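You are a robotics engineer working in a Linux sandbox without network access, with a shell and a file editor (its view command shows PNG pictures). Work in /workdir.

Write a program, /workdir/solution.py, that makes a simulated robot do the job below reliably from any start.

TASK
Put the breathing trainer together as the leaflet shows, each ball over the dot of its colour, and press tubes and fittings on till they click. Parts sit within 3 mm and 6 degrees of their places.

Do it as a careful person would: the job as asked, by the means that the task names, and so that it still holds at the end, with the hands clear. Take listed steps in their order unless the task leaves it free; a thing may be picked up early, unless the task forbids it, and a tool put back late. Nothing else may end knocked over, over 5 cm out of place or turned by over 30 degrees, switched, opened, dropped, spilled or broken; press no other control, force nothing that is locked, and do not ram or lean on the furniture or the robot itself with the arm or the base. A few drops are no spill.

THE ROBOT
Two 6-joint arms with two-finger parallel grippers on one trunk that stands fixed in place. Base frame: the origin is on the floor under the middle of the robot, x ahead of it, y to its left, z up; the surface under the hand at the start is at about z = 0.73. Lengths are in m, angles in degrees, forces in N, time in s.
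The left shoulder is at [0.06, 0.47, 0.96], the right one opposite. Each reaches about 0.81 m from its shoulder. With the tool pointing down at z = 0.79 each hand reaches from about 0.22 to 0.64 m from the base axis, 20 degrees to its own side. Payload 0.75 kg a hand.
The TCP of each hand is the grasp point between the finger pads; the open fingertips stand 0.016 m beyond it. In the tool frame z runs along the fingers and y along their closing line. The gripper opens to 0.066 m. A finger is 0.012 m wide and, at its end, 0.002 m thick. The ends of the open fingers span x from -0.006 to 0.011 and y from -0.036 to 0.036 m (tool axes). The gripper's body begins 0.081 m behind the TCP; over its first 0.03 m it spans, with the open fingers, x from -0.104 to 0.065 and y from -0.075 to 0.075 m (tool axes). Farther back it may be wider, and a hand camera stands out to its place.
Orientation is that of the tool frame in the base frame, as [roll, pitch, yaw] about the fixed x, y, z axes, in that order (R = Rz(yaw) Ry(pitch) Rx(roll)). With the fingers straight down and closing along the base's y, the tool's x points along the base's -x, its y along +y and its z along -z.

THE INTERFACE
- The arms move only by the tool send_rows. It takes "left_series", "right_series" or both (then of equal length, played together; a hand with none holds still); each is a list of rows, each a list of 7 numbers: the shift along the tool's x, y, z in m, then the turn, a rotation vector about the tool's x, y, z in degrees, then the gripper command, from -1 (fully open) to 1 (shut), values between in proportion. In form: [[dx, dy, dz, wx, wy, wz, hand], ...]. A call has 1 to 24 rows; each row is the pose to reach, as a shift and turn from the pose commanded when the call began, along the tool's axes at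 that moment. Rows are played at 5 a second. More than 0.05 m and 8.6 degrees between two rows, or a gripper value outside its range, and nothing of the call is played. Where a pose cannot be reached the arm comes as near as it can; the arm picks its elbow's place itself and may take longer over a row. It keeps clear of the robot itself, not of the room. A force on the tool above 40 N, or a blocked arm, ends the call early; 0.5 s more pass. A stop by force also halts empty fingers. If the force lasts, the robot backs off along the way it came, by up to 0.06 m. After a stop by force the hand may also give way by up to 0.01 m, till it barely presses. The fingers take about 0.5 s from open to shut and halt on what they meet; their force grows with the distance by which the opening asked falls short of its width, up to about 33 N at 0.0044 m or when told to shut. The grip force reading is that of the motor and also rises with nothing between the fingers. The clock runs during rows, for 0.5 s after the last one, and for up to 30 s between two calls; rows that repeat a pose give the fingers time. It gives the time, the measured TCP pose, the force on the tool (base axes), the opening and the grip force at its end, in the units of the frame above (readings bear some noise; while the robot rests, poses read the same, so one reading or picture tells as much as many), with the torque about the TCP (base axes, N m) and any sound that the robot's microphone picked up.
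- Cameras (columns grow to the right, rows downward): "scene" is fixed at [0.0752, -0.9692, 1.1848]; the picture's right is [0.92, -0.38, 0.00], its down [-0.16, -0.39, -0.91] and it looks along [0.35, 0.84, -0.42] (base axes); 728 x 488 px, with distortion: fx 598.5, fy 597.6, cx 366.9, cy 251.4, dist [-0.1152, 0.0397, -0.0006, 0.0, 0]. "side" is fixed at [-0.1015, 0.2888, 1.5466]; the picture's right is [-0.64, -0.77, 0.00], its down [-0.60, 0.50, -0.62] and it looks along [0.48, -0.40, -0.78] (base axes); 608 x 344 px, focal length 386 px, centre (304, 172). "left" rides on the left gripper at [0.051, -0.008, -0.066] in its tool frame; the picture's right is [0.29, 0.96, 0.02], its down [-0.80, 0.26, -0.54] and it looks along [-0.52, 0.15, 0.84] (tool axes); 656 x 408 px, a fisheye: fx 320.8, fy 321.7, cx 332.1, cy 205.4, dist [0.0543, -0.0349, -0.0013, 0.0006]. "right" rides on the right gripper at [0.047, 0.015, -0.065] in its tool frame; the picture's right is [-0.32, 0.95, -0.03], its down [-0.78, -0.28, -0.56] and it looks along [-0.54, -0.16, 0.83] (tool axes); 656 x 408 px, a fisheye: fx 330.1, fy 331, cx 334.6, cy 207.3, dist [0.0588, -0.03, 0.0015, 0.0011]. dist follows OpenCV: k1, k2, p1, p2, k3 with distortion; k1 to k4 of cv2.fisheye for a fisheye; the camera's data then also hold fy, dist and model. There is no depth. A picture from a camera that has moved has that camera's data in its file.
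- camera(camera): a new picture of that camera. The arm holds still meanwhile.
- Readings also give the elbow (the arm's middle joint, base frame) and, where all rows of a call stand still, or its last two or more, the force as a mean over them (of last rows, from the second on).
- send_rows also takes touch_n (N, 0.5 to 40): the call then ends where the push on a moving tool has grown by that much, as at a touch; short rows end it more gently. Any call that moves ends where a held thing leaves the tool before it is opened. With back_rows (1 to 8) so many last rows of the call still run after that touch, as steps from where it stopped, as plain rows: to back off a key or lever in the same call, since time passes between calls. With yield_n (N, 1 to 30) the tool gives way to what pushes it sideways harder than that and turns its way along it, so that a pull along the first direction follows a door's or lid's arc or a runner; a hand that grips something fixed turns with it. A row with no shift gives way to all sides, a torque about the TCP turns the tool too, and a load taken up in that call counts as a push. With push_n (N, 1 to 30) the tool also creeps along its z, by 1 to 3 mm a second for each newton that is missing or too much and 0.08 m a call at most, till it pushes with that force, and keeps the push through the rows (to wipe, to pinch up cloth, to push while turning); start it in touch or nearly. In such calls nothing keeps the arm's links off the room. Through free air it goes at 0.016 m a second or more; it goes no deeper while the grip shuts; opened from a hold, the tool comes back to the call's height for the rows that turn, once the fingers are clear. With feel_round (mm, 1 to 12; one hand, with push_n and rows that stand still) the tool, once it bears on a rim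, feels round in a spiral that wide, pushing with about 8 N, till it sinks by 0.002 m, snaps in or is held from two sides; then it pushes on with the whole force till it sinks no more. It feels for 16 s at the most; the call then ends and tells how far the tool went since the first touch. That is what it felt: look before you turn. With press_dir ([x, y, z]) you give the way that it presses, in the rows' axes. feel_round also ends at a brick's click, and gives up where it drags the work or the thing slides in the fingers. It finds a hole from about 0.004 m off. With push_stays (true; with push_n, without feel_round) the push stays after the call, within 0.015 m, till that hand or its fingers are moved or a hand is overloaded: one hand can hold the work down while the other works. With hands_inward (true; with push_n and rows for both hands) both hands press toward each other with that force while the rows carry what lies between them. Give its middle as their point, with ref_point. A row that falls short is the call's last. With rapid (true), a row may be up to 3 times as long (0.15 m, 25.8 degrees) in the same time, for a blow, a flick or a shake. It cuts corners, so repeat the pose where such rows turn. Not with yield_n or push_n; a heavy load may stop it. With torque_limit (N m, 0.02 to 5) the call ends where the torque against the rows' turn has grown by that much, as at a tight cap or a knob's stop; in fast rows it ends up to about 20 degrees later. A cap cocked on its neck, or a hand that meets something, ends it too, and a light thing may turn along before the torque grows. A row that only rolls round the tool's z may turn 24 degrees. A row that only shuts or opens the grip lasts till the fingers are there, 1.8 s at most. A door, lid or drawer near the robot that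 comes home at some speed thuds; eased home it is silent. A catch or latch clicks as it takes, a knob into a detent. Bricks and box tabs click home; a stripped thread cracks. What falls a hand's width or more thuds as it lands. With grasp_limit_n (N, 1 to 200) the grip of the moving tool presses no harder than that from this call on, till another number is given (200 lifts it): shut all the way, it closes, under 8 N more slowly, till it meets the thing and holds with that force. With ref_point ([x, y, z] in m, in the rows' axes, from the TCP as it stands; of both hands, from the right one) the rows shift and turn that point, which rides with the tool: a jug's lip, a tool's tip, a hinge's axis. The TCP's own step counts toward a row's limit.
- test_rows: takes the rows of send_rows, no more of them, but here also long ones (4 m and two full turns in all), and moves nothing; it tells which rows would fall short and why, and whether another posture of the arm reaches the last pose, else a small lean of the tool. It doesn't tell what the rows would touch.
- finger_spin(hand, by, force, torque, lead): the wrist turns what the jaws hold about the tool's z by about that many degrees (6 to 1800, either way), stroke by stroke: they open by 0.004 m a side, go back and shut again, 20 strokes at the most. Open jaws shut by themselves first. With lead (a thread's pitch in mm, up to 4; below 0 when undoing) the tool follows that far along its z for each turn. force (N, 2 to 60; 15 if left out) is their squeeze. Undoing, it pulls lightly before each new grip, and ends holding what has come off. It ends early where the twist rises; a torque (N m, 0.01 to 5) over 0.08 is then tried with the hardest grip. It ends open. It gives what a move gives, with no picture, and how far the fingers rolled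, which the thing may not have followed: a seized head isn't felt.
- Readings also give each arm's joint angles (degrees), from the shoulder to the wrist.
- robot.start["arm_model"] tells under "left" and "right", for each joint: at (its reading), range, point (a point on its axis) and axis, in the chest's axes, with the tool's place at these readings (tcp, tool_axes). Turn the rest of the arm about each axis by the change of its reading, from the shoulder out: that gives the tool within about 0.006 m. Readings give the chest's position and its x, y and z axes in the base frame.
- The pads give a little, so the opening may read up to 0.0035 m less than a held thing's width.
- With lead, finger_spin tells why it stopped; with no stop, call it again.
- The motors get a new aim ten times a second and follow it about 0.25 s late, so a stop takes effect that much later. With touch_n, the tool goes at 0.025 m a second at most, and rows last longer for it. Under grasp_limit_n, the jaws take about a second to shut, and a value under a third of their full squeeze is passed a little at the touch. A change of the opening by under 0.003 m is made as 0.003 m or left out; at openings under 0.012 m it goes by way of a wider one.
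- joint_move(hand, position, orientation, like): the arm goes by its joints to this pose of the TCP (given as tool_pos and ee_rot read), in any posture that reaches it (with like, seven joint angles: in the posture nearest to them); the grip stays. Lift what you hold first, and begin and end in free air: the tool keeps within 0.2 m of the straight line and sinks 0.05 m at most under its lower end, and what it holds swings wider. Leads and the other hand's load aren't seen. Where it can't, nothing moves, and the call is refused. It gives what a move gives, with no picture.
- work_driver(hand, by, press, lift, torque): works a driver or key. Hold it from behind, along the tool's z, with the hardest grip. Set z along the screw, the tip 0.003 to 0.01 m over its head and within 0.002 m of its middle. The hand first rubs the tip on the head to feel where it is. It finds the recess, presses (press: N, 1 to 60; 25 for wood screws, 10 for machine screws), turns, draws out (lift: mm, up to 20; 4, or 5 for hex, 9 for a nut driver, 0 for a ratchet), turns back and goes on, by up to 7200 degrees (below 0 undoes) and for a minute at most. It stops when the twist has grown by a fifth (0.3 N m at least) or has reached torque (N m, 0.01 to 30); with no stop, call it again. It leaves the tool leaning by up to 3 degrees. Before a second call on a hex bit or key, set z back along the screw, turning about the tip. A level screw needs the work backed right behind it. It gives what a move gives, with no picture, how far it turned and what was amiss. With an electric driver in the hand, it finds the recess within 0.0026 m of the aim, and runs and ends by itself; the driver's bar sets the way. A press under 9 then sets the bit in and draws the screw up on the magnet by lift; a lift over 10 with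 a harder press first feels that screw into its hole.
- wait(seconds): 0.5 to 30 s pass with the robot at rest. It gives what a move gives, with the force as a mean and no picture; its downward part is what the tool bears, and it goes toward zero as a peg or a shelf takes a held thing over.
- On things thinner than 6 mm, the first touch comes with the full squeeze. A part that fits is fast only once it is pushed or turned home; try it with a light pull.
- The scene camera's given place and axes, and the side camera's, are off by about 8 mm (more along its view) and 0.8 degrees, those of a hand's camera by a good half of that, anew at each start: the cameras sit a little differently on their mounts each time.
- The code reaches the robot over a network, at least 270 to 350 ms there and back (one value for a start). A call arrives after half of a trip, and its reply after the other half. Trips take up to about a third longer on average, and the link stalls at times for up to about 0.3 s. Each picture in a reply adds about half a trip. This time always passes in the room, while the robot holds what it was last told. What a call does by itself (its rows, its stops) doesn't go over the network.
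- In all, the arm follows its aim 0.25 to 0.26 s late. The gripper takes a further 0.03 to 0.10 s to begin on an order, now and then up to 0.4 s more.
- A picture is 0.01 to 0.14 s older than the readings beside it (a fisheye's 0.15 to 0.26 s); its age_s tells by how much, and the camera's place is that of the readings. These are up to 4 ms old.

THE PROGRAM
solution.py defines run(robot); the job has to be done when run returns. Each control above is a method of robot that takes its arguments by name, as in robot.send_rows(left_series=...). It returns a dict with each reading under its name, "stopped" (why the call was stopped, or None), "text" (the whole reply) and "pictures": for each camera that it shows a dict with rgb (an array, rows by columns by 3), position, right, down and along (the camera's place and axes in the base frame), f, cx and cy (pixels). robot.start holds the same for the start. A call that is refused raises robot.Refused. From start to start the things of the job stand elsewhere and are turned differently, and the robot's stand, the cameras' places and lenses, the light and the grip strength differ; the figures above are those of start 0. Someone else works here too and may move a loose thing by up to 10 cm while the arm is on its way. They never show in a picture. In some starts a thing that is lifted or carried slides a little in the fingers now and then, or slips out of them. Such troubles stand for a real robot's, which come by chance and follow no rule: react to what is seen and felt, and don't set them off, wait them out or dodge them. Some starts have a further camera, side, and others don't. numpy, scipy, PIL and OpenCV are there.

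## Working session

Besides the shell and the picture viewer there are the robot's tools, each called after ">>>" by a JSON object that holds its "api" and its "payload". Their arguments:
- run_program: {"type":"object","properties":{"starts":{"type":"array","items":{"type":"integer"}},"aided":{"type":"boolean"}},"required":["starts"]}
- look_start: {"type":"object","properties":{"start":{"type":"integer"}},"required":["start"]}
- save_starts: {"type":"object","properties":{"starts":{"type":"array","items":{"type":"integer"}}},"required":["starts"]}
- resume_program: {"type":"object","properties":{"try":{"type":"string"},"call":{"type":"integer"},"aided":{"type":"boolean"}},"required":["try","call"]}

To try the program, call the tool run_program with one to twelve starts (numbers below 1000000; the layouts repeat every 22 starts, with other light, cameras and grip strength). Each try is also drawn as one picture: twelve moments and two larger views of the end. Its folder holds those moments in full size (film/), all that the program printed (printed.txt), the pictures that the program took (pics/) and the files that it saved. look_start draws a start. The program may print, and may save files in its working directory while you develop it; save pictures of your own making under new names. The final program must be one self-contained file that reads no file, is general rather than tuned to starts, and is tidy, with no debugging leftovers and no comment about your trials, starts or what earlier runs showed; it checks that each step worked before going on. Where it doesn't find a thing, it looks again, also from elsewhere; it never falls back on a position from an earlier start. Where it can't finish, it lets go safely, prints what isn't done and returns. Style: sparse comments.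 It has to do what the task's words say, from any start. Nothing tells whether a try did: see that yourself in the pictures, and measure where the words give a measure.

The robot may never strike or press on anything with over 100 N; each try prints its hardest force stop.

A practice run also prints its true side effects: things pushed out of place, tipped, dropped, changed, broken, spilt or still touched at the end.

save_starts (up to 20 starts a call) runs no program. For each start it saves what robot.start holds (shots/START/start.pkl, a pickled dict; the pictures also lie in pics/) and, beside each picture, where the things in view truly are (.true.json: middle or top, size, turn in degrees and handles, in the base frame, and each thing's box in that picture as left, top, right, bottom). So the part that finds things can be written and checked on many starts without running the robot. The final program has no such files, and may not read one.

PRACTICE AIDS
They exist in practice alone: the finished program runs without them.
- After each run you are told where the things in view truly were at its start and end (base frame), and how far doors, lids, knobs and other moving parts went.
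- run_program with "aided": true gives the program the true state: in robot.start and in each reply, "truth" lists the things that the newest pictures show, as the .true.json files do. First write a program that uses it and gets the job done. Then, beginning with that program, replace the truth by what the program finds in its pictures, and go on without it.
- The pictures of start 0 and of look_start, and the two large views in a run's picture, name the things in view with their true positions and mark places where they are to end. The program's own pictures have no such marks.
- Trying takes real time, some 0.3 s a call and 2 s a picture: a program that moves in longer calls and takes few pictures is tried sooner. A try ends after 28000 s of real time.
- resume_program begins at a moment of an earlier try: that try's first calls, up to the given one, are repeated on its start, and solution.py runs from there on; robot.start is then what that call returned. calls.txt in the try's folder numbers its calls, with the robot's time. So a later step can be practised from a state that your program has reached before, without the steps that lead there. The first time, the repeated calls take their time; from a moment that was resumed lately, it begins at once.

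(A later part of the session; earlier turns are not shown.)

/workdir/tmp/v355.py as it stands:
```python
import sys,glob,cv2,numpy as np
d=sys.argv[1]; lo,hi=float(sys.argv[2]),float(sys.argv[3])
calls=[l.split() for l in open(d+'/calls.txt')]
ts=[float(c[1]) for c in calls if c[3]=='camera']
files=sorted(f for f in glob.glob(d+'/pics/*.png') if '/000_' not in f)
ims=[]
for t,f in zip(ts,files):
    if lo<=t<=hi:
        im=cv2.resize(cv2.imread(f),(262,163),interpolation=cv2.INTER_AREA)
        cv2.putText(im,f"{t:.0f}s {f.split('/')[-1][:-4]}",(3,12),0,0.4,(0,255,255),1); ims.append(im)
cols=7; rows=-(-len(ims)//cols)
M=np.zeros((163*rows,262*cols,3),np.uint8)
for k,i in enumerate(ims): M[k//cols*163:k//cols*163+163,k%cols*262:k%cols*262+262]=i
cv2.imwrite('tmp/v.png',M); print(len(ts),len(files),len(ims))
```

View /workdir/tmp/v.png

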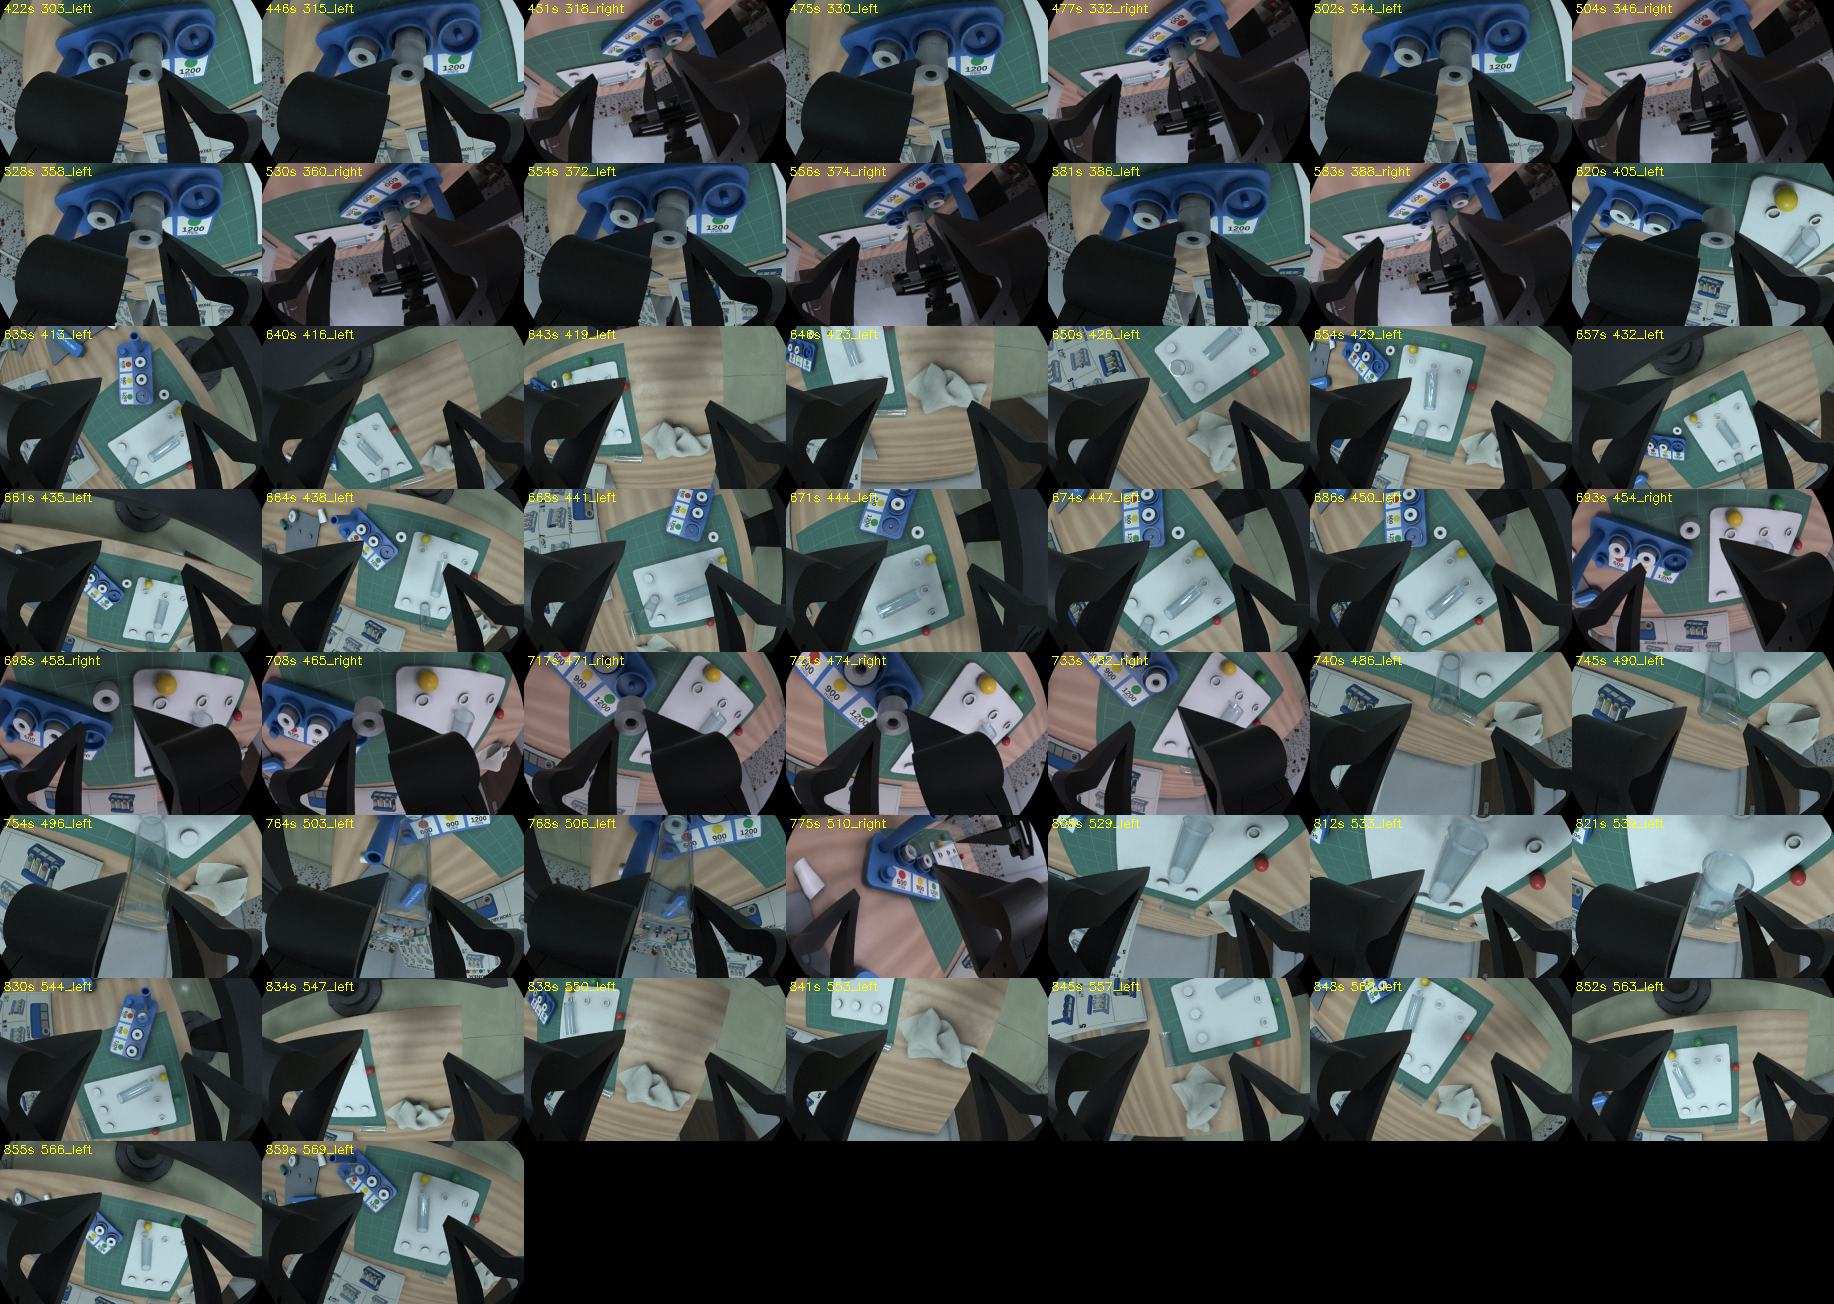

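```bash
cd /workdir && python tmp/v355.py runs/036_start355 190 425; sed -n 1,180p src/j_scout.py
```

```text
197 197 40


# ---------------------------------------------------------------- finding and measuring

SURVEY = {"left": [(0.28, 0.30), (0.40, 0.32), (0.56, 0.30), (0.60, 0.14), (0.42, 0.15), (0.28, 0.14), (0.27, -0.02),
                   (0.40, -0.02), (0.54, -0.03)],
          "right": [(0.26, -0.45), (0.38, -0.47), (0.51, -0.44), (0.52, -0.28), (0.39, -0.31), (0.25, -0.31), (0.27, -0.16),
                    (0.39, -0.15), (0.51, -0.12)]}
AREAS = {"left": ((0.19, 0.75), (-0.3, 0.5)), "right": ((0.19, 0.68), (-0.62, 0.1))}
TABLE = (0.19, 0.8), (-0.62, 0.56)
STOCK = {"left": [SEAT] * 3 + [TUBE] * 3 + list(BALLS.values()), "right": [HEAD, FILTER, NECK, MOUTHPIECE]}
STANDING = [3 * MM, 3 * MM, 1.5 * MM, 0.3 * DEG, 0.3 * DEG, 2 * DEG]
PROPPED = [4 * MM, 4 * MM, 4 * MM, 4 * DEG, 4 * DEG, 3 * DEG]
GRIPPED = [1.5 * MM, 0.4 * MM, 1.5 * MM, 0.8 * DEG, 3 * DEG, 0.8 * DEG]


def facing(view, thing, others):
    """The view without the solid things that stand in front of this one."""
    def distance(shape, T):
        return np.inf if shape is BASE else norm(shape.middle(T) - view.T[:3, 3])
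    return view.without([other for other in solid(others) if distance(*other) < distance(*thing)])


def grip_doubt(hand, shape, held):
    """How a part may have moved in the fingers, its roll about its own axis included."""
    roll = doubt(hand @ held, [0] * 5 + [4 * DEG * (shape is MOUTHPIECE)])
    return doubt(hand @ shift(0, 0, -HOLDS[shape].depth * MM), GRIPPED) + roll


def levelled(shape, T):
    """The pose set upright if it nearly is."""
    if angle_between(T[:3, 2], EZ) > (2 if shape is HEAD else 7) * DEG:
        return T
    return along(shape.middle(T), EZ, T[:3, 0]) @ shift(-shape.middle(np.eye(4)))


class Scout(Bench):
    def overview(self, arm, scatter):
        spots = SURVEY[arm.side] + self.dice.normal(size=2) * scatter
        return list(self.look(arm, [(np.r_[at, self.table], 0.34, (0.1, 0, -1)) for at in spots]))

    def survey(self, scatter):
        """Calibrates both arms on the base and finds everything; gives the colours of the dots."""
        views = []
        for arm in self.arms:
            views += [self.picture(arm)] + self.overview(arm, scatter)
            find_eye(arm, [v for v in views if v.arm is arm])
        for view in views:
            view.place()
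        sightings = base_sightings(views, self.table)
        if not sightings:
            raise Trouble("the base is not in sight")
        for arm in reversed(self.arms):
            point = raised(sightings[-1].T, 30 * MM)[:3, 3]
            close = list(self.look_round(arm, point, 0.25, ((0, 0), (0.7, 0), (0.4, 0.6), (0.4, -0.6))))
            views += close
            sightings += base_sightings(close, self.table)
        dots = [colour_order([s.view], apply(s.T, BASE.size(np.c_[DOTS, [PLATE] * 3]))) for s in sightings]
        self.table, self.base = calibrate(self.arms, sightings)
        for view in views:
            view.place()
        for arm in (None, *self.arms):
            views += self.overview(arm, 0.03) if arm else []
            self.fixtures = find_fixtures([v.without(self.trainer()) for v in views], self.table)
            if {*BOARDS, LEAFLET} <= {shape for shape, _ in self.fixtures}:
                break
        for arm in reversed(self.arms):
            missing = self.take_stock([v for v in views if v.arm is arm], STOCK[arm.side], AREAS[arm.side])
            for _ in range(2):
                missing = missing and self.take_stock(self.overview(arm, 0.03), missing, AREAS[arm.side])
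        return max(dots, key=dots.count)

    def unfitted(self, shape):
        return sum(stock.count(shape) for stock in STOCK.values()) - sum(s is shape for s, _ in self.fitted)

    def take_stock(self, views, shapes, area, fallen=False):
        """Finds the loose parts of these shapes anew; gives the shapes of which some do not show."""
        wanted = [shape for shape in dict.fromkeys(shapes) for _ in range(self.unfitted(shape))]
        screens = [STAND, *[t for t in self.fixtures if t[0] is LEAFLET], *solid(self.trainer())]
        taken = self.trainer() + [t for t in self.fixtures if t[0] is OTHER_KIT]
        self.loose = find_parts([v.without(screens) for v in views], wanted, self.table, area, taken, self.loose, fallen)
        mark_('stock', loose=self.loose)
        return [shape for shape in shapes if sum(s is shape for s, _ in self.loose) < self.unfitted(shape)]

    def assembly(self):
        return Assembly([(BASE, np.eye(4)), *self.fitted], [SEAT, *BALLS.values()])

    def sight_trainer(self, view, T, spread=STANDING):
        """The trainer's fit near T, or None."""
        shape = self.assembly()
        moves = nudges(BASE.middle(T), (12 * MM, 3 * MM), (12 * MM, 3 * MM), None, None, None, (6 * DEG, 2 * DEG))
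        fit = max((Fit([view], shape, S, spread, (7, 4, 3, 2, 2), prior=self.on_table(S))
                   for S in (T, moves[rate([view], shape, T, moves, 4.0).argmax()] @ T)), key=lambda f: f.score)
        mark_('base', shape=BASE, T0=T, T=fit.T, score=fit.score, seen=fit.seen, arm=view.arm, fitted=self.fitted)
        return fit if fit.score > 0.38 and fit.support > 30 else None

    def find_base(self, arm):
        """Finds the base near where it was: level, or else propped up on something."""
        levels, area = [PLATE] + [134] * (not self.unfitted(HEAD)), np.add.outer(self.base[:2, 3], [-0.14, 0.14])
        views = self.look_round(arm, raised(self.base, 50 * MM)[:3, 3], 0.3, ((0.2, 0), (0.6, 0.5), (0.6, -0.5)))
        self.stance = np.eye(4)
        for spread, views in zip((STANDING, PROPPED), itertools.tee(views)):
            for view in views:
                starts = [T for z in levels for T in scan([view], self.assembly(), shift(0, 0, self.table), area,
                                                          np.arange(0, 360, 5) * DEG, 3, self.table + BASE.size(z), 3 * MM)]
                fits = [self.sight_trainer(view, T, spread) for T in [self.base, *starts]]
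                fits = [fit for fit in fits if fit and fit.support > 60 and fit.score > 0.47]
                if fits:
                    self.base = max(fits, key=lambda f: f.score).T
                    if spread is PROPPED:
                        self.stance = inv(self.on_table(self.base)) @ self.base
                    return
        raise Trouble("the base is not in sight")

    def sight_part(self, view, shape, T):
        """The pose of a resting part near T."""
        if view.shows(apply(T, shape.size(shape.corners))).mean() < 0.35:
            return T
        long_ = shape in (BASE, HEAD) or abs(T[2, 2]) < 0.7
        moves = nudges(shape.middle(T), (10 * MM, 2 * MM), (10 * MM, 2 * MM), None, None, None, long_ and (6 * DEG, 3 * DEG))
        fits = [refine([view], shape, S, [5 * MM, 5 * MM, 1.5 * MM, 2 * DEG, 2 * DEG, 10 * DEG])
                for S in (T, moves[rate([view], shape, T, moves, 3.0).argmax()] @ T)]
        fit = fits[int(fits[1].score > fits[0].score + 0.03)]
        mark_('sight', shape=shape, T0=T, T=fit.T, score=fit.score, seen=fit.seen, arm=view.arm)
        if fit.score < (0.2 if shape in (SEAT, *BALLS.values()) else 0.27):
            raise Trouble("the part is no longer there")
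        return levelled(shape, fit.T)

    def sight_held(self, arm, view):
        """Updates how the part lies in the fingers; earlier pictures of this grip count unless it has slid."""
        shape, held = arm.held
        view, pivot = view.riding(), -HOLDS[shape].depth * MM * EZ
        model = Shape(NECK.pieces) if shape is NECK else shape
        if shape is MOUTHPIECE and arm.gap < 15 * MM:
            held = held @ turn(2, np.arctan2(-held[1, 0], held[1, 1]))  # only its flat sides are so close together

        def settled(views, T):
            doubts = [2 * grip_doubt(shift(-pivot), shape, T)]
            bundle = Bundle([(v, model, T, [1]) for v in views], pivot, doubts, (9, 6, 4, 3, 2, 2))
            return bundle.score, bundle.move([1]) @ T

        def best(views, starts):
            return max((settled(views, T) for T in starts),
                       key=lambda fit: fit[0] - norm((fit[1] - held) * [0.05, 0.05, 0.05, 3]))

        def slid(poses):
            starts = [S @ T for T in poses for blur, moves in slides.items()
                      for S in moves[np.argsort(-rate([view], model, T, moves, blur))[:9:4]]]
            return best([view], best([view], [*poses, *starts])[1] @ lengthwise)

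        slides = {2 * k: nudges(pivot, (6 * k * MM, k * MM), None, (6 * k * MM, k * MM), None, (12 * k * DEG, 1.5 * k * DEG), None)
                  for k in (0.75, 2)}
        lengthwise = shift(np.outer([0, -1, 1, -2, 2], 3.6 * MM * EZ))
        kept = settled([view], held)[0]
        score, rival = slid(held @ lengthwise if kept < 0.33 else [held])
        if score < 0.33:
            twists = nudges(pivot, None, None, None, (5 * DEG, 5 * DEG), None, (5 * DEG, 5 * DEG))
            swings = nudges(pivot, None, None, None, None, shape in (TUBE, NECK, MOUTHPIECE) and (66 * DEG, 4 * DEG), None)
            score, rival = slid([rival, *twists @ held, best([view], swings @ held)[1]])
        arm.looks = [view] if score > 1.2 * kept + 0.06 else [*arm.looks[-2:], view]
        if len(arm.looks) > 1 or score > kept + 0.04:
            rival = best(arm.looks, [*held @ lengthwise, rival])[1]
        else:
            rival = held
        score, T = settled([view], rival)
        mark_('held', shape=shape, T0=held, T=T, score=score, seen=round(kept, 2), arm=arm)
        if score > 0.22:
            arm.held = shape, shift(shape.middle(T) - shape.middle(held)) @ held if isinstance(shape, Ball) else T

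    def slot_turn(self, arm, pose):
        """How far the mouthpiece is turned about its axis from this pose, as a free hand sees it from above."""
        shape, holder, space, tried, best = MOUTHPIECE, self.other(arm), self.space(arm), [], (0.45, 0.0)
        slot, to_holder = apply(pose, shape.size(shape.height) * EZ), inv(holder.pose())
        pose = to_holder @ pose
        rim = apply(pose, shape.size(shape.pieces[-1].high))
        moves = pose @ nudges(np.zeros(3), (9 * MM, MM), (9 * MM, MM), None, None, None, None) @ inv(pose)

        def dislike(eyes):
            hidden = space.hidden(eyes, slot) + [behind_fingers(rim, eye, holder.gap).mean() for eye in apply(to_holder, eyes)]
            stale = sum(angle_between(eyes - slot, eye - slot) < 25 * DEG for eye in tried)
```

View /workdir/tmp/v.png

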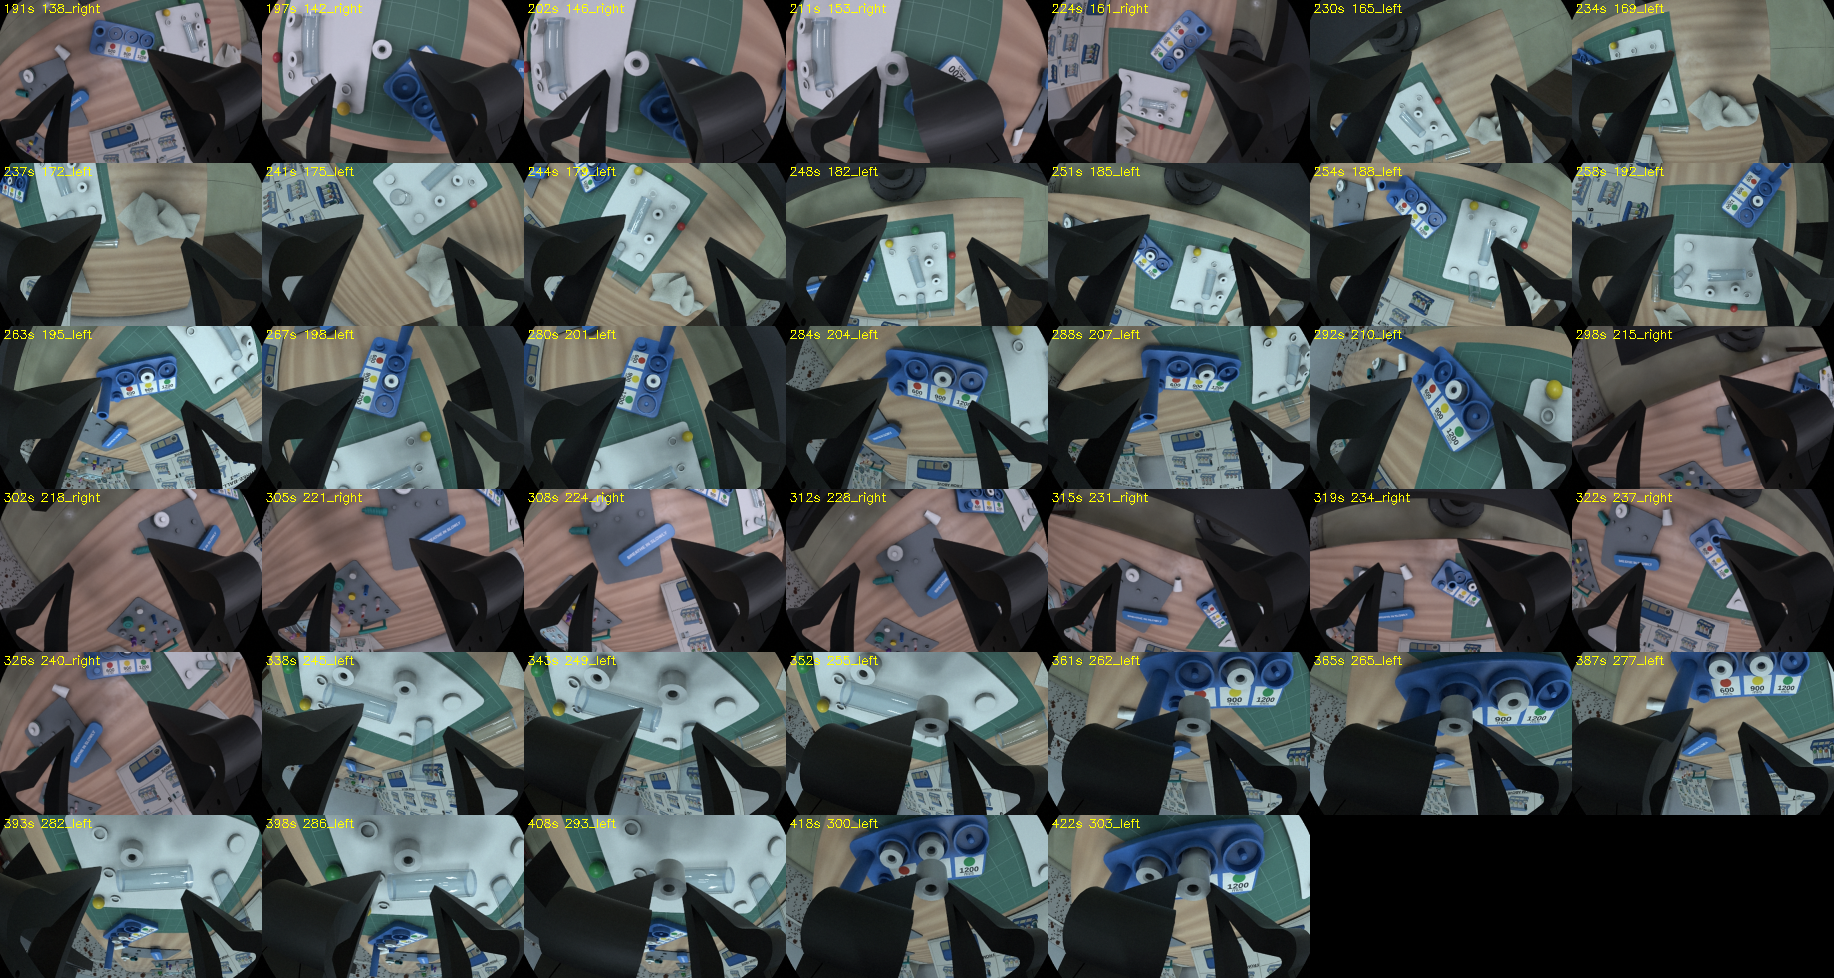

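```bash
cd /workdir; cmp solution.py tmp/final_035.py && echo same; sed -n 1,22p solution.py; grep -n "#" solution.py | cut -c1-170; grep -nE "open\(|imwrite|pickle|truth|np\.(load|save)" solution.py | grep -vE "(arm|other|self)\.open\(" 
```

```text
same
"""Assembles the three-ball breathing trainer with two arms and their hand cameras."""
import contextlib
import copy
import functools
import itertools
from collections import namedtuple

import cv2
import numpy as np
from numpy.linalg import inv, norm
from scipy.linalg import block_diag
from scipy.ndimage import maximum_filter
from scipy.optimize import least_squares
from scipy.spatial import ConvexHull
from scipy.spatial.transform import Rotation

MM = 0.001
DEG = np.pi / 180
EX, EY, EZ = np.eye(3)


class Trouble(Exception):
26:# ---------------------------------------------------------------- geometry
87:# ---------------------------------------------------------------- kinematics
144:# ---------------------------------------------------------------- one arm
146:# For each joint, in degrees: sag per N m, play, play per N m, bias, and the error of the reckoned command.
369:# ---------------------------------------------------------------- shapes
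371:# Weights on log RGB that grow from outside an edge to inside it; zero stands for any contrast.
593:# Where a part is gripped: its axis, the heights along it, how far the fingertips pass it, and its width there.
599:# ---------------------------------------------------------------- pictures
601:# A finger's extent in x and y at some distances behind its tip, in mm.
694:# ---------------------------------------------------------------- fitting shapes to edges
843:# ---------------------------------------------------------------- calibration
957:# ---------------------------------------------------------------- finding the loose parts
1145:# ---------------------------------------------------------------- planning
1297:# ---------------------------------------------------------------- moving and looking
1381:# ---------------------------------------------------------------- finding and measuring
1510:            held = held @ turn(2, np.arctan2(-held[1, 0], held[1, 1]))  # only its flat sides are so close together
1655:# ---------------------------------------------------------------- picking up and putting down
1811:            arm.held = shape, held @ turn(2, np.arctan2(held[1, 1], held[1, 0]))  # if askew, it will roll flat by itself
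1909:# ---------------------------------------------------------------- the job
1911:# A part's place on the base, the heights above it at which the part meets the trainer and is surely on, and if it clicks.
1914:# Where to try a part, along and across the arm's reach; a hand that bears down slides outward.
312:    def open(self, gap):
```

>>> {"api": "run_program", "payload": {"starts": [360,361,362,363,364,365,366,367,368,369]}}

```text
start 360: the program ran to its end; ended at 948 s after 588 calls; force stops 0; side effects: none; picture: runs/037_start360/film.png
truly, at the start (base frame, m): breathing trainer base middle [0.375, -0.128, 0.785], turned 131.0 degrees; ball seat middle [0.257, 0.166, 0.739], turned -123.0 degrees; red ball middle [0.423, 0.181, 0.746], turned 79.0 degrees; ball seat middle [0.351, 0.196, 0.745], turned -47.0 degrees; yellow ball middle [0.304, 0.007, 0.74], turned -149.0 degrees; ball seat middle [0.396, 0.037, 0.745], turned 88.0 degrees; green ball middle [0.407, 0.228, 0.74], turned 151.0 degrees; clear tube middle [0.521, 0.236, 0.746], turned 74.0 degrees; clear tube middle [0.431, 0.111, 0.751], turned 158.0 degrees; clear tube middle [0.476, 0.044, 0.782], turned 26.0 degrees; trainer head middle [0.406, -0.353, 0.746], turned 83.0 degrees; round filter middle [0.315, -0.268, 0.753], turned -124.0 degrees; ribbed neck middle [0.33, -0.355, 0.746], turned -111.0 degrees; flat mouthpiece middle [0.251, -0.404, 0.746], turned 84.0 degrees; white tube board middle [0.399, 0.117, 0.736], turned -97.0 degrees; breathing trainer leaflet middle [0.626, -0.183, 0.862], turned -100.0 degrees
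truly, at the end (base frame, m): breathing trainer base middle [0.321, -0.08, 0.785], turned 32.0 degrees; ball seat middle [0.364, -0.031, 0.757], turned -45.0 degrees; red ball middle [0.29, -0.076, 0.776], turned -5.0 degrees; ball seat middle [0.327, -0.054, 0.757], turned -15.0 degrees; yellow ball middle [0.327, -0.054, 0.776], turned -70.0 degrees; ball seat middle [0.29, -0.076, 0.757], turned -149.0 degrees; green ball middle [0.364, -0.031, 0.776], turned -151.0 degrees; clear tube middle [0.364, -0.031, 0.794], turned -154.0 degrees; clear tube middle [0.327, -0.054, 0.794], turned 56.0 degrees; clear tube middle [0.29, -0.076, 0.794], turned -3.0 degrees; trainer head middle [0.311, -0.064, 0.845], turned 32.0 degrees; round filter middle [0.286, -0.132, 0.772], turned -137.0 degrees; ribbed neck middle [0.286, -0.132, 0.812], turned -37.0 degrees; flat mouthpiece middle [0.286, -0.132, 0.856], turned -148.0 degrees; filter cap middle [0.482, -0.622, 0.748], turned -111.0 degrees; felt filter middle [0.504, -0.563, 0.745], turned -111.0 degrees
The trainer is put together.

start 361: the program ran to its end; ended at 1068 s after 670 calls; force stops 0; side effects: none; picture: runs/037_start361/film.png
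truly, at the start (base frame, m): breathing trainer base middle [0.401, -0.032, 0.793], turned 35.0 degrees; ball seat middle [0.391, 0.252, 0.751], turned 44.0 degrees; red ball middle [0.303, 0.302, 0.746], turned -158.0 degrees; ball seat middle [0.361, 0.288, 0.749], turned -140.0 degrees; yellow ball middle [0.414, 0.181, 0.752], turned -113.0 degrees; ball seat middle [0.384, 0.151, 0.751], turned -117.0 degrees; green ball middle [0.432, 0.153, 0.752], turned -162.0 degrees; clear tube middle [0.472, 0.246, 0.757], turned -37.0 degrees; clear tube middle [0.553, 0.253, 0.757], turned -18.0 degrees; clear tube middle [0.536, 0.131, 0.757], turned 66.0 degrees; trainer head middle [0.409, -0.302, 0.752], turned 76.0 degrees; round filter middle [0.315, -0.182, 0.759], turned 68.0 degrees; ribbed neck middle [0.27, -0.302, 0.752], turned -12.0 degrees; flat mouthpiece middle [0.262, -0.225, 0.749], turned -163.0 degrees; grey fittings board middle [0.386, -0.273, 0.741], turned -98.0 degrees; white tube board middle [0.421, 0.176, 0.741], turned -93.0 degrees
truly, at the end (base frame, m): breathing trainer base middle [0.399, -0.031, 0.793], turned 35.0 degrees; ball seat middle [0.367, -0.03, 0.763], turned 65.0 degrees; red ball middle [0.367, -0.03, 0.784], turned -10.0 degrees; ball seat middle [0.403, -0.004, 0.763], turned -11.0 degrees; yellow ball middle [0.403, -0.004, 0.784], turned 9.0 degrees; ball seat middle [0.441, 0.022, 0.763], turned -73.0 degrees; green ball middle [0.441, 0.022, 0.784], turned 152.0 degrees; clear tube middle [0.367, -0.03, 0.802], turned 53.0 degrees; clear tube middle [0.404, -0.004, 0.802], turned 76.0 degrees; clear tube middle [0.441, 0.022, 0.802], turned 99.0 degrees; trainer head middle [0.388, -0.015, 0.855], turned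 35.0 degrees; round filter middle [0.366, -0.088, 0.779], turned 174.0 degrees; ribbed neck middle [0.366, -0.088, 0.821], turned 98.0 degrees; flat mouthpiece middle [0.367, -0.088, 0.867], turned -146.0 degrees; filter cap middle [0.473, -0.571, 0.753], turned -104.0 degrees; felt filter middle [0.488, -0.509, 0.751], turned -104.0 degrees
The trainer is put together.

start 362: the program ran to its end; ended at 959 s after 590 calls; force stops 0; side effects: none; picture: runs/037_start362/film.png
truly, at the start (base frame, m): breathing trainer base middle [0.505, -0.009, 0.791], turned -176.0 degrees; ball seat middle [0.52, 0.256, 0.75], turned -94.0 degrees; red ball middle [0.4, 0.154, 0.751], turned 138.0 degrees; ball seat middle [0.343, 0.272, 0.75], turned -17.0 degrees; yellow ball middle [0.478, 0.217, 0.751], turned 108.0 degrees; ball seat middle [0.466, 0.109, 0.75], turned 119.0 degrees; green ball middle [0.426, 0.203, 0.751], turned -141.0 degrees; clear tube middle [0.566, 0.284, 0.756], turned -162.0 degrees; clear tube middle [0.411, 0.293, 0.756], turned -165.0 degrees; clear tube middle [0.575, 0.147, 0.756], turned 173.0 degrees; trainer head middle [0.472, -0.312, 0.751], turned -32.0 degrees; round filter middle [0.311, -0.3, 0.758], turned -166.0 degrees; ribbed neck middle [0.427, -0.354, 0.75], turned -126.0 degrees; flat mouthpiece middle [0.325, -0.391, 0.748], turned 29.0 degrees; white tube board middle [0.455, 0.202, 0.74], turned -89.0 degrees; grey fittings board middle [0.419, -0.3, 0.739], turned -80.0 degrees
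truly, at the end (base frame, m): breathing trainer base middle [0.363, -0.028, 0.791], turned 69.0 degrees; ball seat middle [0.351, -0.003, 0.761], turned -129.0 degrees; red ball middle [0.335, -0.046, 0.782], turned -90.0 degrees; ball seat middle [0.335, -0.046, 0.761], turned 141.0 degrees; yellow ball middle [0.351, -0.003, 0.782], turned -52.0 degrees; ball seat middle [0.368, 0.039, 0.761], turned -96.0 degrees; green ball middle [0.368, 0.039, 0.782], turned 52.0 degrees; clear tube middle [0.351, -0.003, 0.8], turned 52.0 degrees; clear tube middle [0.335, -0.045, 0.8], turned 118.0 degrees; clear tube middle [0.368, 0.039, 0.8], turned 43.0 degrees; trainer head middle [0.344, -0.021, 0.853], turned 69.0 degrees; round filter middle [0.367, -0.093, 0.777], turned 172.0 degrees; ribbed neck middle [0.367, -0.093, 0.819], turned -12.0 degrees; flat mouthpiece middle [0.367, -0.093, 0.865], turned 69.0 degrees; filter cap middle [0.583, -0.509, 0.752], turned -96.0 degrees; knurled air nozzle middle [0.576, -0.574, 0.753], turned -96.0 degrees
The trainer is put together.

start 363: the program ran to its end; ended at 1109 s after 637 calls; force stops 0; side effects: none; picture: runs/037_start363/film.png
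truly, at the start (base frame, m): breathing trainer base middle [0.503, -0.129, 0.791], turned 104.0 degrees; ball seat middle [0.428, 0.201, 0.745], turned 16.0 degrees; red ball middle [0.507, 0.137, 0.751], turned -12.0 degrees; ball seat middle [0.412, 0.065, 0.75], turned 146.0 degrees; yellow ball middle [0.35, -0.01, 0.751], turned -131.0 degrees; ball seat middle [0.442, 0.005, 0.75], turned -34.0 degrees; green ball middle [0.303, 0.14, 0.746], turned -156.0 degrees; clear tube middle [0.632, 0.096, 0.75], turned 133.0 degrees; clear tube middle [0.474, 0.082, 0.756], turned 129.0 degrees; clear tube middle [0.645, 0.036, 0.75], turned 162.0 degrees; trainer head middle [0.531, -0.418, 0.751], turned -79.0 degrees; round filter middle [0.435, -0.281, 0.752], turned 88.0 degrees; ribbed neck middle [0.431, -0.426, 0.751], turned 89.0 degrees; flat mouthpiece middle [0.524, -0.281, 0.749], turned 70.0 degrees; white tube board middle [0.452, 0.083, 0.741], turned -86.0 degrees; grey fittings board middle [0.498, -0.386, 0.74], turned -69.0 degrees
truly, at the end (base frame, m): breathing trainer base middle [0.417, -0.111, 0.791], turned 29.0 degrees; ball seat middle [0.462, -0.064, 0.762], turned 91.0 degrees; red ball middle [0.386, -0.106, 0.782], turned -18.0 degrees; ball seat middle [0.424, -0.085, 0.762], turned -109.0 degrees; yellow ball middle [0.424, -0.085, 0.782], turned 107.0 degrees; ball seat middle [0.386, -0.106, 0.762], turned 71.0 degrees; green ball middle [0.462, -0.064, 0.782], turned -90.0 degrees; clear tube middle [0.424, -0.085, 0.799], turned -176.0 degrees; clear tube middle [0.386, -0.106, 0.799], turned -101.0 degrees; clear tube middle [0.462, -0.063, 0.799], turned -36.0 degrees; trainer head middle [0.407, -0.094, 0.851],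 turned 29.0 degrees; round filter middle [0.38, -0.162, 0.777], turned 42.0 degrees; ribbed neck middle [0.38, -0.162, 0.818], turned -148.0 degrees; flat mouthpiece middle [0.38, -0.162, 0.863], turned -152.0 degrees; grey fittings board middle [0.498, -0.386, 0.74], turned -69.0 degrees; knurled air nozzle middle [0.591, -0.619, 0.755], turned -121.0 degrees
The trainer is put together.

start 364: the program ran to its end; ended at 1111 s after 656 calls; force stops 0; side effects: none; picture: runs/037_start364/film.png
truly, at the start (base frame, m): breathing trainer base middle [0.36, -0.169, 0.781], turned -102.0 degrees; ball seat middle [0.315, 0.183, 0.734], turned 63.0 degrees; red ball middle [0.241, -0.055, 0.741], turned -60.0 degrees; ball seat middle [0.384, 0.064, 0.74], turned -51.0 degrees; yellow ball middle [0.468, 0.112, 0.741], turned 170.0 degrees; ball seat middle [0.364, -0.018, 0.74], turned 38.0 degrees; green ball middle [0.371, 0.163, 0.735], turned -124.0 degrees; clear tube middle [0.328, 0.079, 0.746], turned -16.0 degrees; clear tube middle [0.441, 0.032, 0.778], turned 148.0 degrees; clear tube middle [0.552, 0.098, 0.74], turned -96.0 degrees; trainer head middle [0.413, -0.436, 0.741], turned 108.0 degrees; round filter middle [0.279, -0.426, 0.748], turned 37.0 degrees; ribbed neck middle [0.337, -0.449, 0.741], turned 163.0 degrees; flat mouthpiece middle [0.217, -0.411, 0.736], turned -62.0 degrees; white tube board middle [0.354, 0.036, 0.731], turned -92.0 degrees; muslin cloth middle [0.513, 0.288, 0.746], its own corners [[0.534, 0.295, 0.724], [0.493, 0.178, 0.724], [0.58, 0.234, 0.724], [0.519, 0.414, 0.724]], 25% lying open
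truly, at the end (base frame, m): breathing trainer base middle [0.317, -0.151, 0.781], turned 20.0 degrees; ball seat middle [0.37, -0.11, 0.752], turned 125.0 degrees; red ball middle [0.286, -0.141, 0.772], turned -158.0 degrees; ball seat middle [0.329, -0.126, 0.752], turned 30.0 degrees; yellow ball middle [0.329, -0.126, 0.772], turned -71.0 degrees; ball seat middle [0.286, -0.141, 0.752], turned 103.0 degrees; green ball middle [0.37, -0.11, 0.772], turned 175.0 degrees; clear tube middle [0.287, -0.141, 0.79], turned -51.0 degrees; clear tube middle [0.329, -0.126, 0.79], turned 108.0 degrees; clear tube middle [0.37, -0.111, 0.79], turned 79.0 degrees; trainer head middle [0.31, -0.133, 0.842], turned 21.0 degrees; round filter middle [0.272, -0.196, 0.768], turned 42.0 degrees; ribbed neck middle [0.272, -0.196, 0.809], turned -9.0 degrees; flat mouthpiece middle [0.272, -0.197, 0.855], turned -160.0 degrees; filter cap middle [0.484, -0.637, 0.742], turned -129.0 degrees; grey fittings board middle [0.358, -0.418, 0.73], turned -99.0 degrees
The trainer is put together.

start 365: the program ran to its end; ended at 1027 s after 592 calls; force stops 0; side effects: none; picture: runs/037_start365/film.png
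truly, at the start (base frame, m): breathing trainer base middle [0.439, -0.139, 0.783], turned 179.0 degrees; ball seat middle [0.553, 0.115, 0.744], turned 67.0 degrees; red ball middle [0.391, 0.118, 0.745], turned -146.0 degrees; ball seat middle [0.32, 0.19, 0.744], turned 96.0 degrees; yellow ball middle [0.545, 0.172, 0.745], turned -171.0 degrees; ball seat middle [0.385, 0.036, 0.744], turned -150.0 degrees; green ball middle [0.333, 0.077, 0.745], turned 46.0 degrees; clear tube middle [0.406, 0.204, 0.749], turned -65.0 degrees; clear tube middle [0.445, 0.119, 0.749], turned 25.0 degrees; clear tube middle [0.49, -0.068, 0.744], turned 68.0 degrees; trainer head middle [0.445, -0.466, 0.744], turned 51.0 degrees; round filter middle [0.237, -0.282, 0.748], turned 173.0 degrees; ribbed neck middle [0.334, -0.34, 0.744], turned -114.0 degrees; flat mouthpiece middle [0.376, -0.306, 0.742], turned 87.0 degrees; white tube board middle [0.43, 0.11, 0.734], turned -96.0 degrees; grey fittings board middle [0.374, -0.372, 0.734], turned -92.0 degrees
truly, at the end (base frame, m): breathing trainer base middle [0.331, -0.083, 0.783], turned 51.0 degrees; ball seat middle [0.355, -0.024, 0.755], turned 58.0 degrees; red ball middle [0.302, -0.09, 0.775], turned 43.0 degrees; ball seat middle [0.328, -0.058, 0.755], turned -34.0 degrees; yellow ball middle [0.328, -0.058, 0.775], turned 121.0 degrees; ball seat middle [0.302, -0.09, 0.755], turned -6.0 degrees; green ball middle [0.355, -0.024, 0.775], turned -9.0 degrees; clear tube middle [0.301, -0.091, 0.792], turned 85.0 degrees; clear tube middle [0.328, -0.057, 0.792], turned 72.0 degrees; clear tube middle [0.355, -0.023, 0.792], turned 150.0 degrees; trainer head middle [0.317, -0.072, 0.843], turned 51.0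 degrees; round filter middle [0.317, -0.144, 0.77], turned 104.0 degrees; ribbed neck middle [0.317, -0.144, 0.81], turned -23.0 degrees; flat mouthpiece middle [0.316, -0.143, 0.854], turned -129.0 degrees; felt filter middle [0.425, -0.64, 0.745], turned -79.0 degrees; jet cone middle [0.49, -0.628, 0.754], turned -79.0 degrees
The trainer is put together.

start 366: the program ran to its end; ended at 1031 s after 622 calls; force stops 0; side effects: none; picture: runs/037_start366/film.png
truly, at the start (base frame, m): breathing trainer base middle [0.448, -0.027, 0.779], turned -85.0 degrees; ball seat middle [0.408, 0.247, 0.739], turned -129.0 degrees; red ball middle [0.284, 0.218, 0.734], turned 121.0 degrees; ball seat middle [0.443, 0.23, 0.739], turned -54.0 degrees; yellow ball middle [0.3, -0.001, 0.734], turned 179.0 degrees; ball seat middle [0.455, 0.092, 0.733], turned -57.0 degrees; green ball middle [0.309, 0.293, 0.74], turned -53.0 degrees; clear tube middle [0.45, 0.303, 0.744], turned -139.0 degrees; clear tube middle [0.528, 0.245, 0.745], turned 80.0 degrees; clear tube middle [0.542, 0.136, 0.745], turned 161.0 degrees; trainer head middle [0.465, -0.239, 0.74], turned -42.0 degrees; round filter middle [0.339, -0.352, 0.747], turned -94.0 degrees; ribbed neck middle [0.318, -0.214, 0.739], turned -63.0 degrees; flat mouthpiece middle [0.283, -0.144, 0.731], turned 121.0 degrees; white tube board middle [0.431, 0.211, 0.729], turned -90.0 degrees; grey fittings board middle [0.416, -0.266, 0.729], turned -85.0 degrees
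truly, at the end (base frame, m): breathing trainer base middle [0.372, -0.044, 0.779], turned 40.0 degrees; ball seat middle [0.408, 0.011, 0.75], turned -65.0 degrees; red ball middle [0.341, -0.045, 0.771], turned -39.0 degrees; ball seat middle [0.374, -0.017, 0.75], turned 44.0 degrees; yellow ball middle [0.374, -0.017, 0.771], turned -52.0 degrees; ball seat middle [0.341, -0.045, 0.75], turned -47.0 degrees; green ball middle [0.408, 0.011, 0.771], turned -147.0 degrees; clear tube middle [0.341, -0.045, 0.788], turned 111.0 degrees; clear tube middle [0.374, -0.017, 0.788], turned 110.0 degrees; clear tube middle [0.408, 0.012, 0.788], turned 74.0 degrees; trainer head middle [0.36, -0.029, 0.84], turned 40.0 degrees; round filter middle [0.345, -0.101, 0.766], turned 111.0 degrees; ribbed neck middle [0.345, -0.101, 0.807], turned -46.0 degrees; flat mouthpiece middle [0.346, -0.101, 0.852], turned -144.0 degrees; filter cap middle [0.559, -0.534, 0.743], turned -97.0 degrees; knurled air nozzle middle [0.55, -0.603, 0.744], turned -97.0 degrees
The trainer is put together.

start 367: the program ran to its end; ended at 1055 s after 647 calls; force stops 0; side effects: none; picture: runs/037_start367/film.png
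truly, at the start (base frame, m): breathing trainer base middle [0.454, -0.053, 0.782], turned 48.0 degrees; ball seat middle [0.448, 0.288, 0.735], turned 137.0 degrees; red ball middle [0.328, 0.186, 0.742], turned 17.0 degrees; ball seat middle [0.466, 0.18, 0.741], turned 125.0 degrees; yellow ball middle [0.287, 0.06, 0.736], turned 107.0 degrees; ball seat middle [0.469, 0.104, 0.741], turned 109.0 degrees; green ball middle [0.33, 0.228, 0.742], turned 83.0 degrees; clear tube middle [0.509, 0.255, 0.746], turned -22.0 degrees; clear tube middle [0.423, 0.225, 0.747], turned -63.0 degrees; clear tube middle [0.587, 0.167, 0.745], turned -99.0 degrees; trainer head middle [0.448, -0.382, 0.742], turned 95.0 degrees; round filter middle [0.306, -0.421, 0.749], turned -127.0 degrees; ribbed neck middle [0.333, -0.212, 0.739], turned 89.0 degrees; flat mouthpiece middle [0.384, -0.355, 0.739], turned 0.0 degrees; muslin cloth middle [0.571, 0.4, 0.747], its own corners [[0.592, 0.408, 0.725], [0.554, 0.29, 0.725], [0.64, 0.348, 0.725], [0.574, 0.526, 0.725]], 25% lying open; white tube board middle [0.443, 0.166, 0.731], turned -90.0 degrees
truly, at the end (base frame, m): breathing trainer base middle [0.372, -0.045, 0.782], turned 31.0 degrees; ball seat middle [0.34, -0.042, 0.753], turned 78.0 degrees; red ball middle [0.34, -0.042, 0.773], turned -77.0 degrees; ball seat middle [0.378, -0.019, 0.753], turned -129.0 degrees; yellow ball middle [0.378, -0.019, 0.773], turned 174.0 degrees; ball seat middle [0.416, 0.005, 0.753], turned -67.0 degrees; green ball middle [0.416, 0.005, 0.773], turned 74.0 degrees; clear tube middle [0.378, -0.018, 0.791], turned 73.0 degrees; clear tube middle [0.416, 0.005, 0.791], turned 70.0 degrees; clear tube middle [0.34,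 -0.042, 0.791], turned 57.0 degrees; trainer head middle [0.362, -0.029, 0.843], turned 32.0 degrees; round filter middle [0.337, -0.098, 0.768], turned 99.0 degrees; ribbed neck middle [0.337, -0.098, 0.81], turned -30.0 degrees; flat mouthpiece middle [0.337, -0.098, 0.855], turned -149.0 degrees; felt filter middle [0.535, -0.582, 0.74], turned -45.0 degrees; jet cone middle [0.578, -0.539, 0.749], turned -45.0 degrees
The trainer is put together.

start 368: the simulator could not run this start; take another

start 369: the program ran to its end; ended at 1080 s after 676 calls; force stops 0; side effects: none; picture: runs/037_start369/film.png
truly, at the start (base frame, m): breathing trainer base middle [0.529, -0.038, 0.795], turned -19.0 degrees; ball seat middle [0.487, 0.332, 0.748], turned 9.0 degrees; red ball middle [0.569, 0.302, 0.755], turned -60.0 degrees; ball seat middle [0.429, 0.175, 0.754], turned -20.0 degrees; yellow ball middle [0.391, 0.118, 0.755], turned -58.0 degrees; ball seat middle [0.483, 0.097, 0.748], turned 38.0 degrees; green ball middle [0.452, 0.241, 0.755], turned -116.0 degrees; clear tube middle [0.325, 0.377, 0.754], turned -91.0 degrees; clear tube middle [0.345, 0.243, 0.76], turned 85.0 degrees; clear tube middle [0.623, 0.289, 0.754], turned 2.0 degrees; trainer head middle [0.544, -0.355, 0.754], turned 62.0 degrees; round filter middle [0.502, -0.231, 0.762], turned 175.0 degrees; ribbed neck middle [0.391, -0.304, 0.754], turned 142.0 degrees; flat mouthpiece middle [0.337, -0.266, 0.747], turned 130.0 degrees; grey fittings board middle [0.497, -0.243, 0.743], turned -100.0 degrees; white tube board middle [0.452, 0.209, 0.744], turned -85.0 degrees
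truly, at the end (base frame, m): breathing trainer base middle [0.389, -0.011, 0.795], turned 49.0 degrees; ball seat middle [0.388, 0.016, 0.766], turned 175.0 degrees; red ball middle [0.357, -0.017, 0.786], turned 155.0 degrees; ball seat middle [0.418, 0.051, 0.766], turned -166.0 degrees; yellow ball middle [0.388, 0.016, 0.786], turned -38.0 degrees; ball seat middle [0.357, -0.017, 0.766], turned -48.0 degrees; green ball middle [0.418, 0.051, 0.786], turned 160.0 degrees; clear tube middle [0.387, 0.017, 0.804], turned -138.0 degrees; clear tube middle [0.357, -0.017, 0.804], turned 96.0 degrees; clear tube middle [0.418, 0.051, 0.804], turned 77.0 degrees; trainer head middle [0.374, 0.002, 0.858], turned 49.0 degrees; round filter middle [0.371, -0.074, 0.782], turned 27.0 degrees; ribbed neck middle [0.371, -0.074, 0.824], turned -25.0 degrees; flat mouthpiece middle [0.37, -0.073, 0.87], turned -131.0 degrees; muslin cloth middle [0.563, 0.452, 0.759], its own corners [[0.583, 0.462, 0.737], [0.558, 0.341, 0.737], [0.637, 0.407, 0.737], [0.554, 0.577, 0.737]], 25% lying open; knurled air nozzle middle [0.619, -0.453, 0.756], turned -134.0 degrees
The trainer is put together.
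```

```bash
cd /workdir; ls -la runs/037_start368 2>&1 | head; ls runs/037_start368/pics 2>/dev/null | wc -l; cat runs/037_start368/printed.txt 2>/dev/null | head
```

```text
total 180
drwxr-xr-x   4 agent agent   4096 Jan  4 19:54 .
drwxr-xr-x 183 agent agent   4096 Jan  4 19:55 ..
drwxr-xr-x   2 agent agent  40960 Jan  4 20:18 .link
drwxr-xr-x   2 agent agent  16384 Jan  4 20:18 pics
-rw-r--r--   1 agent agent     29 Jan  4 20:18 printed.txt
-rw-r--r--   1 agent agent 107735 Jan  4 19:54 solution.py
362
The trainer is put together.
```

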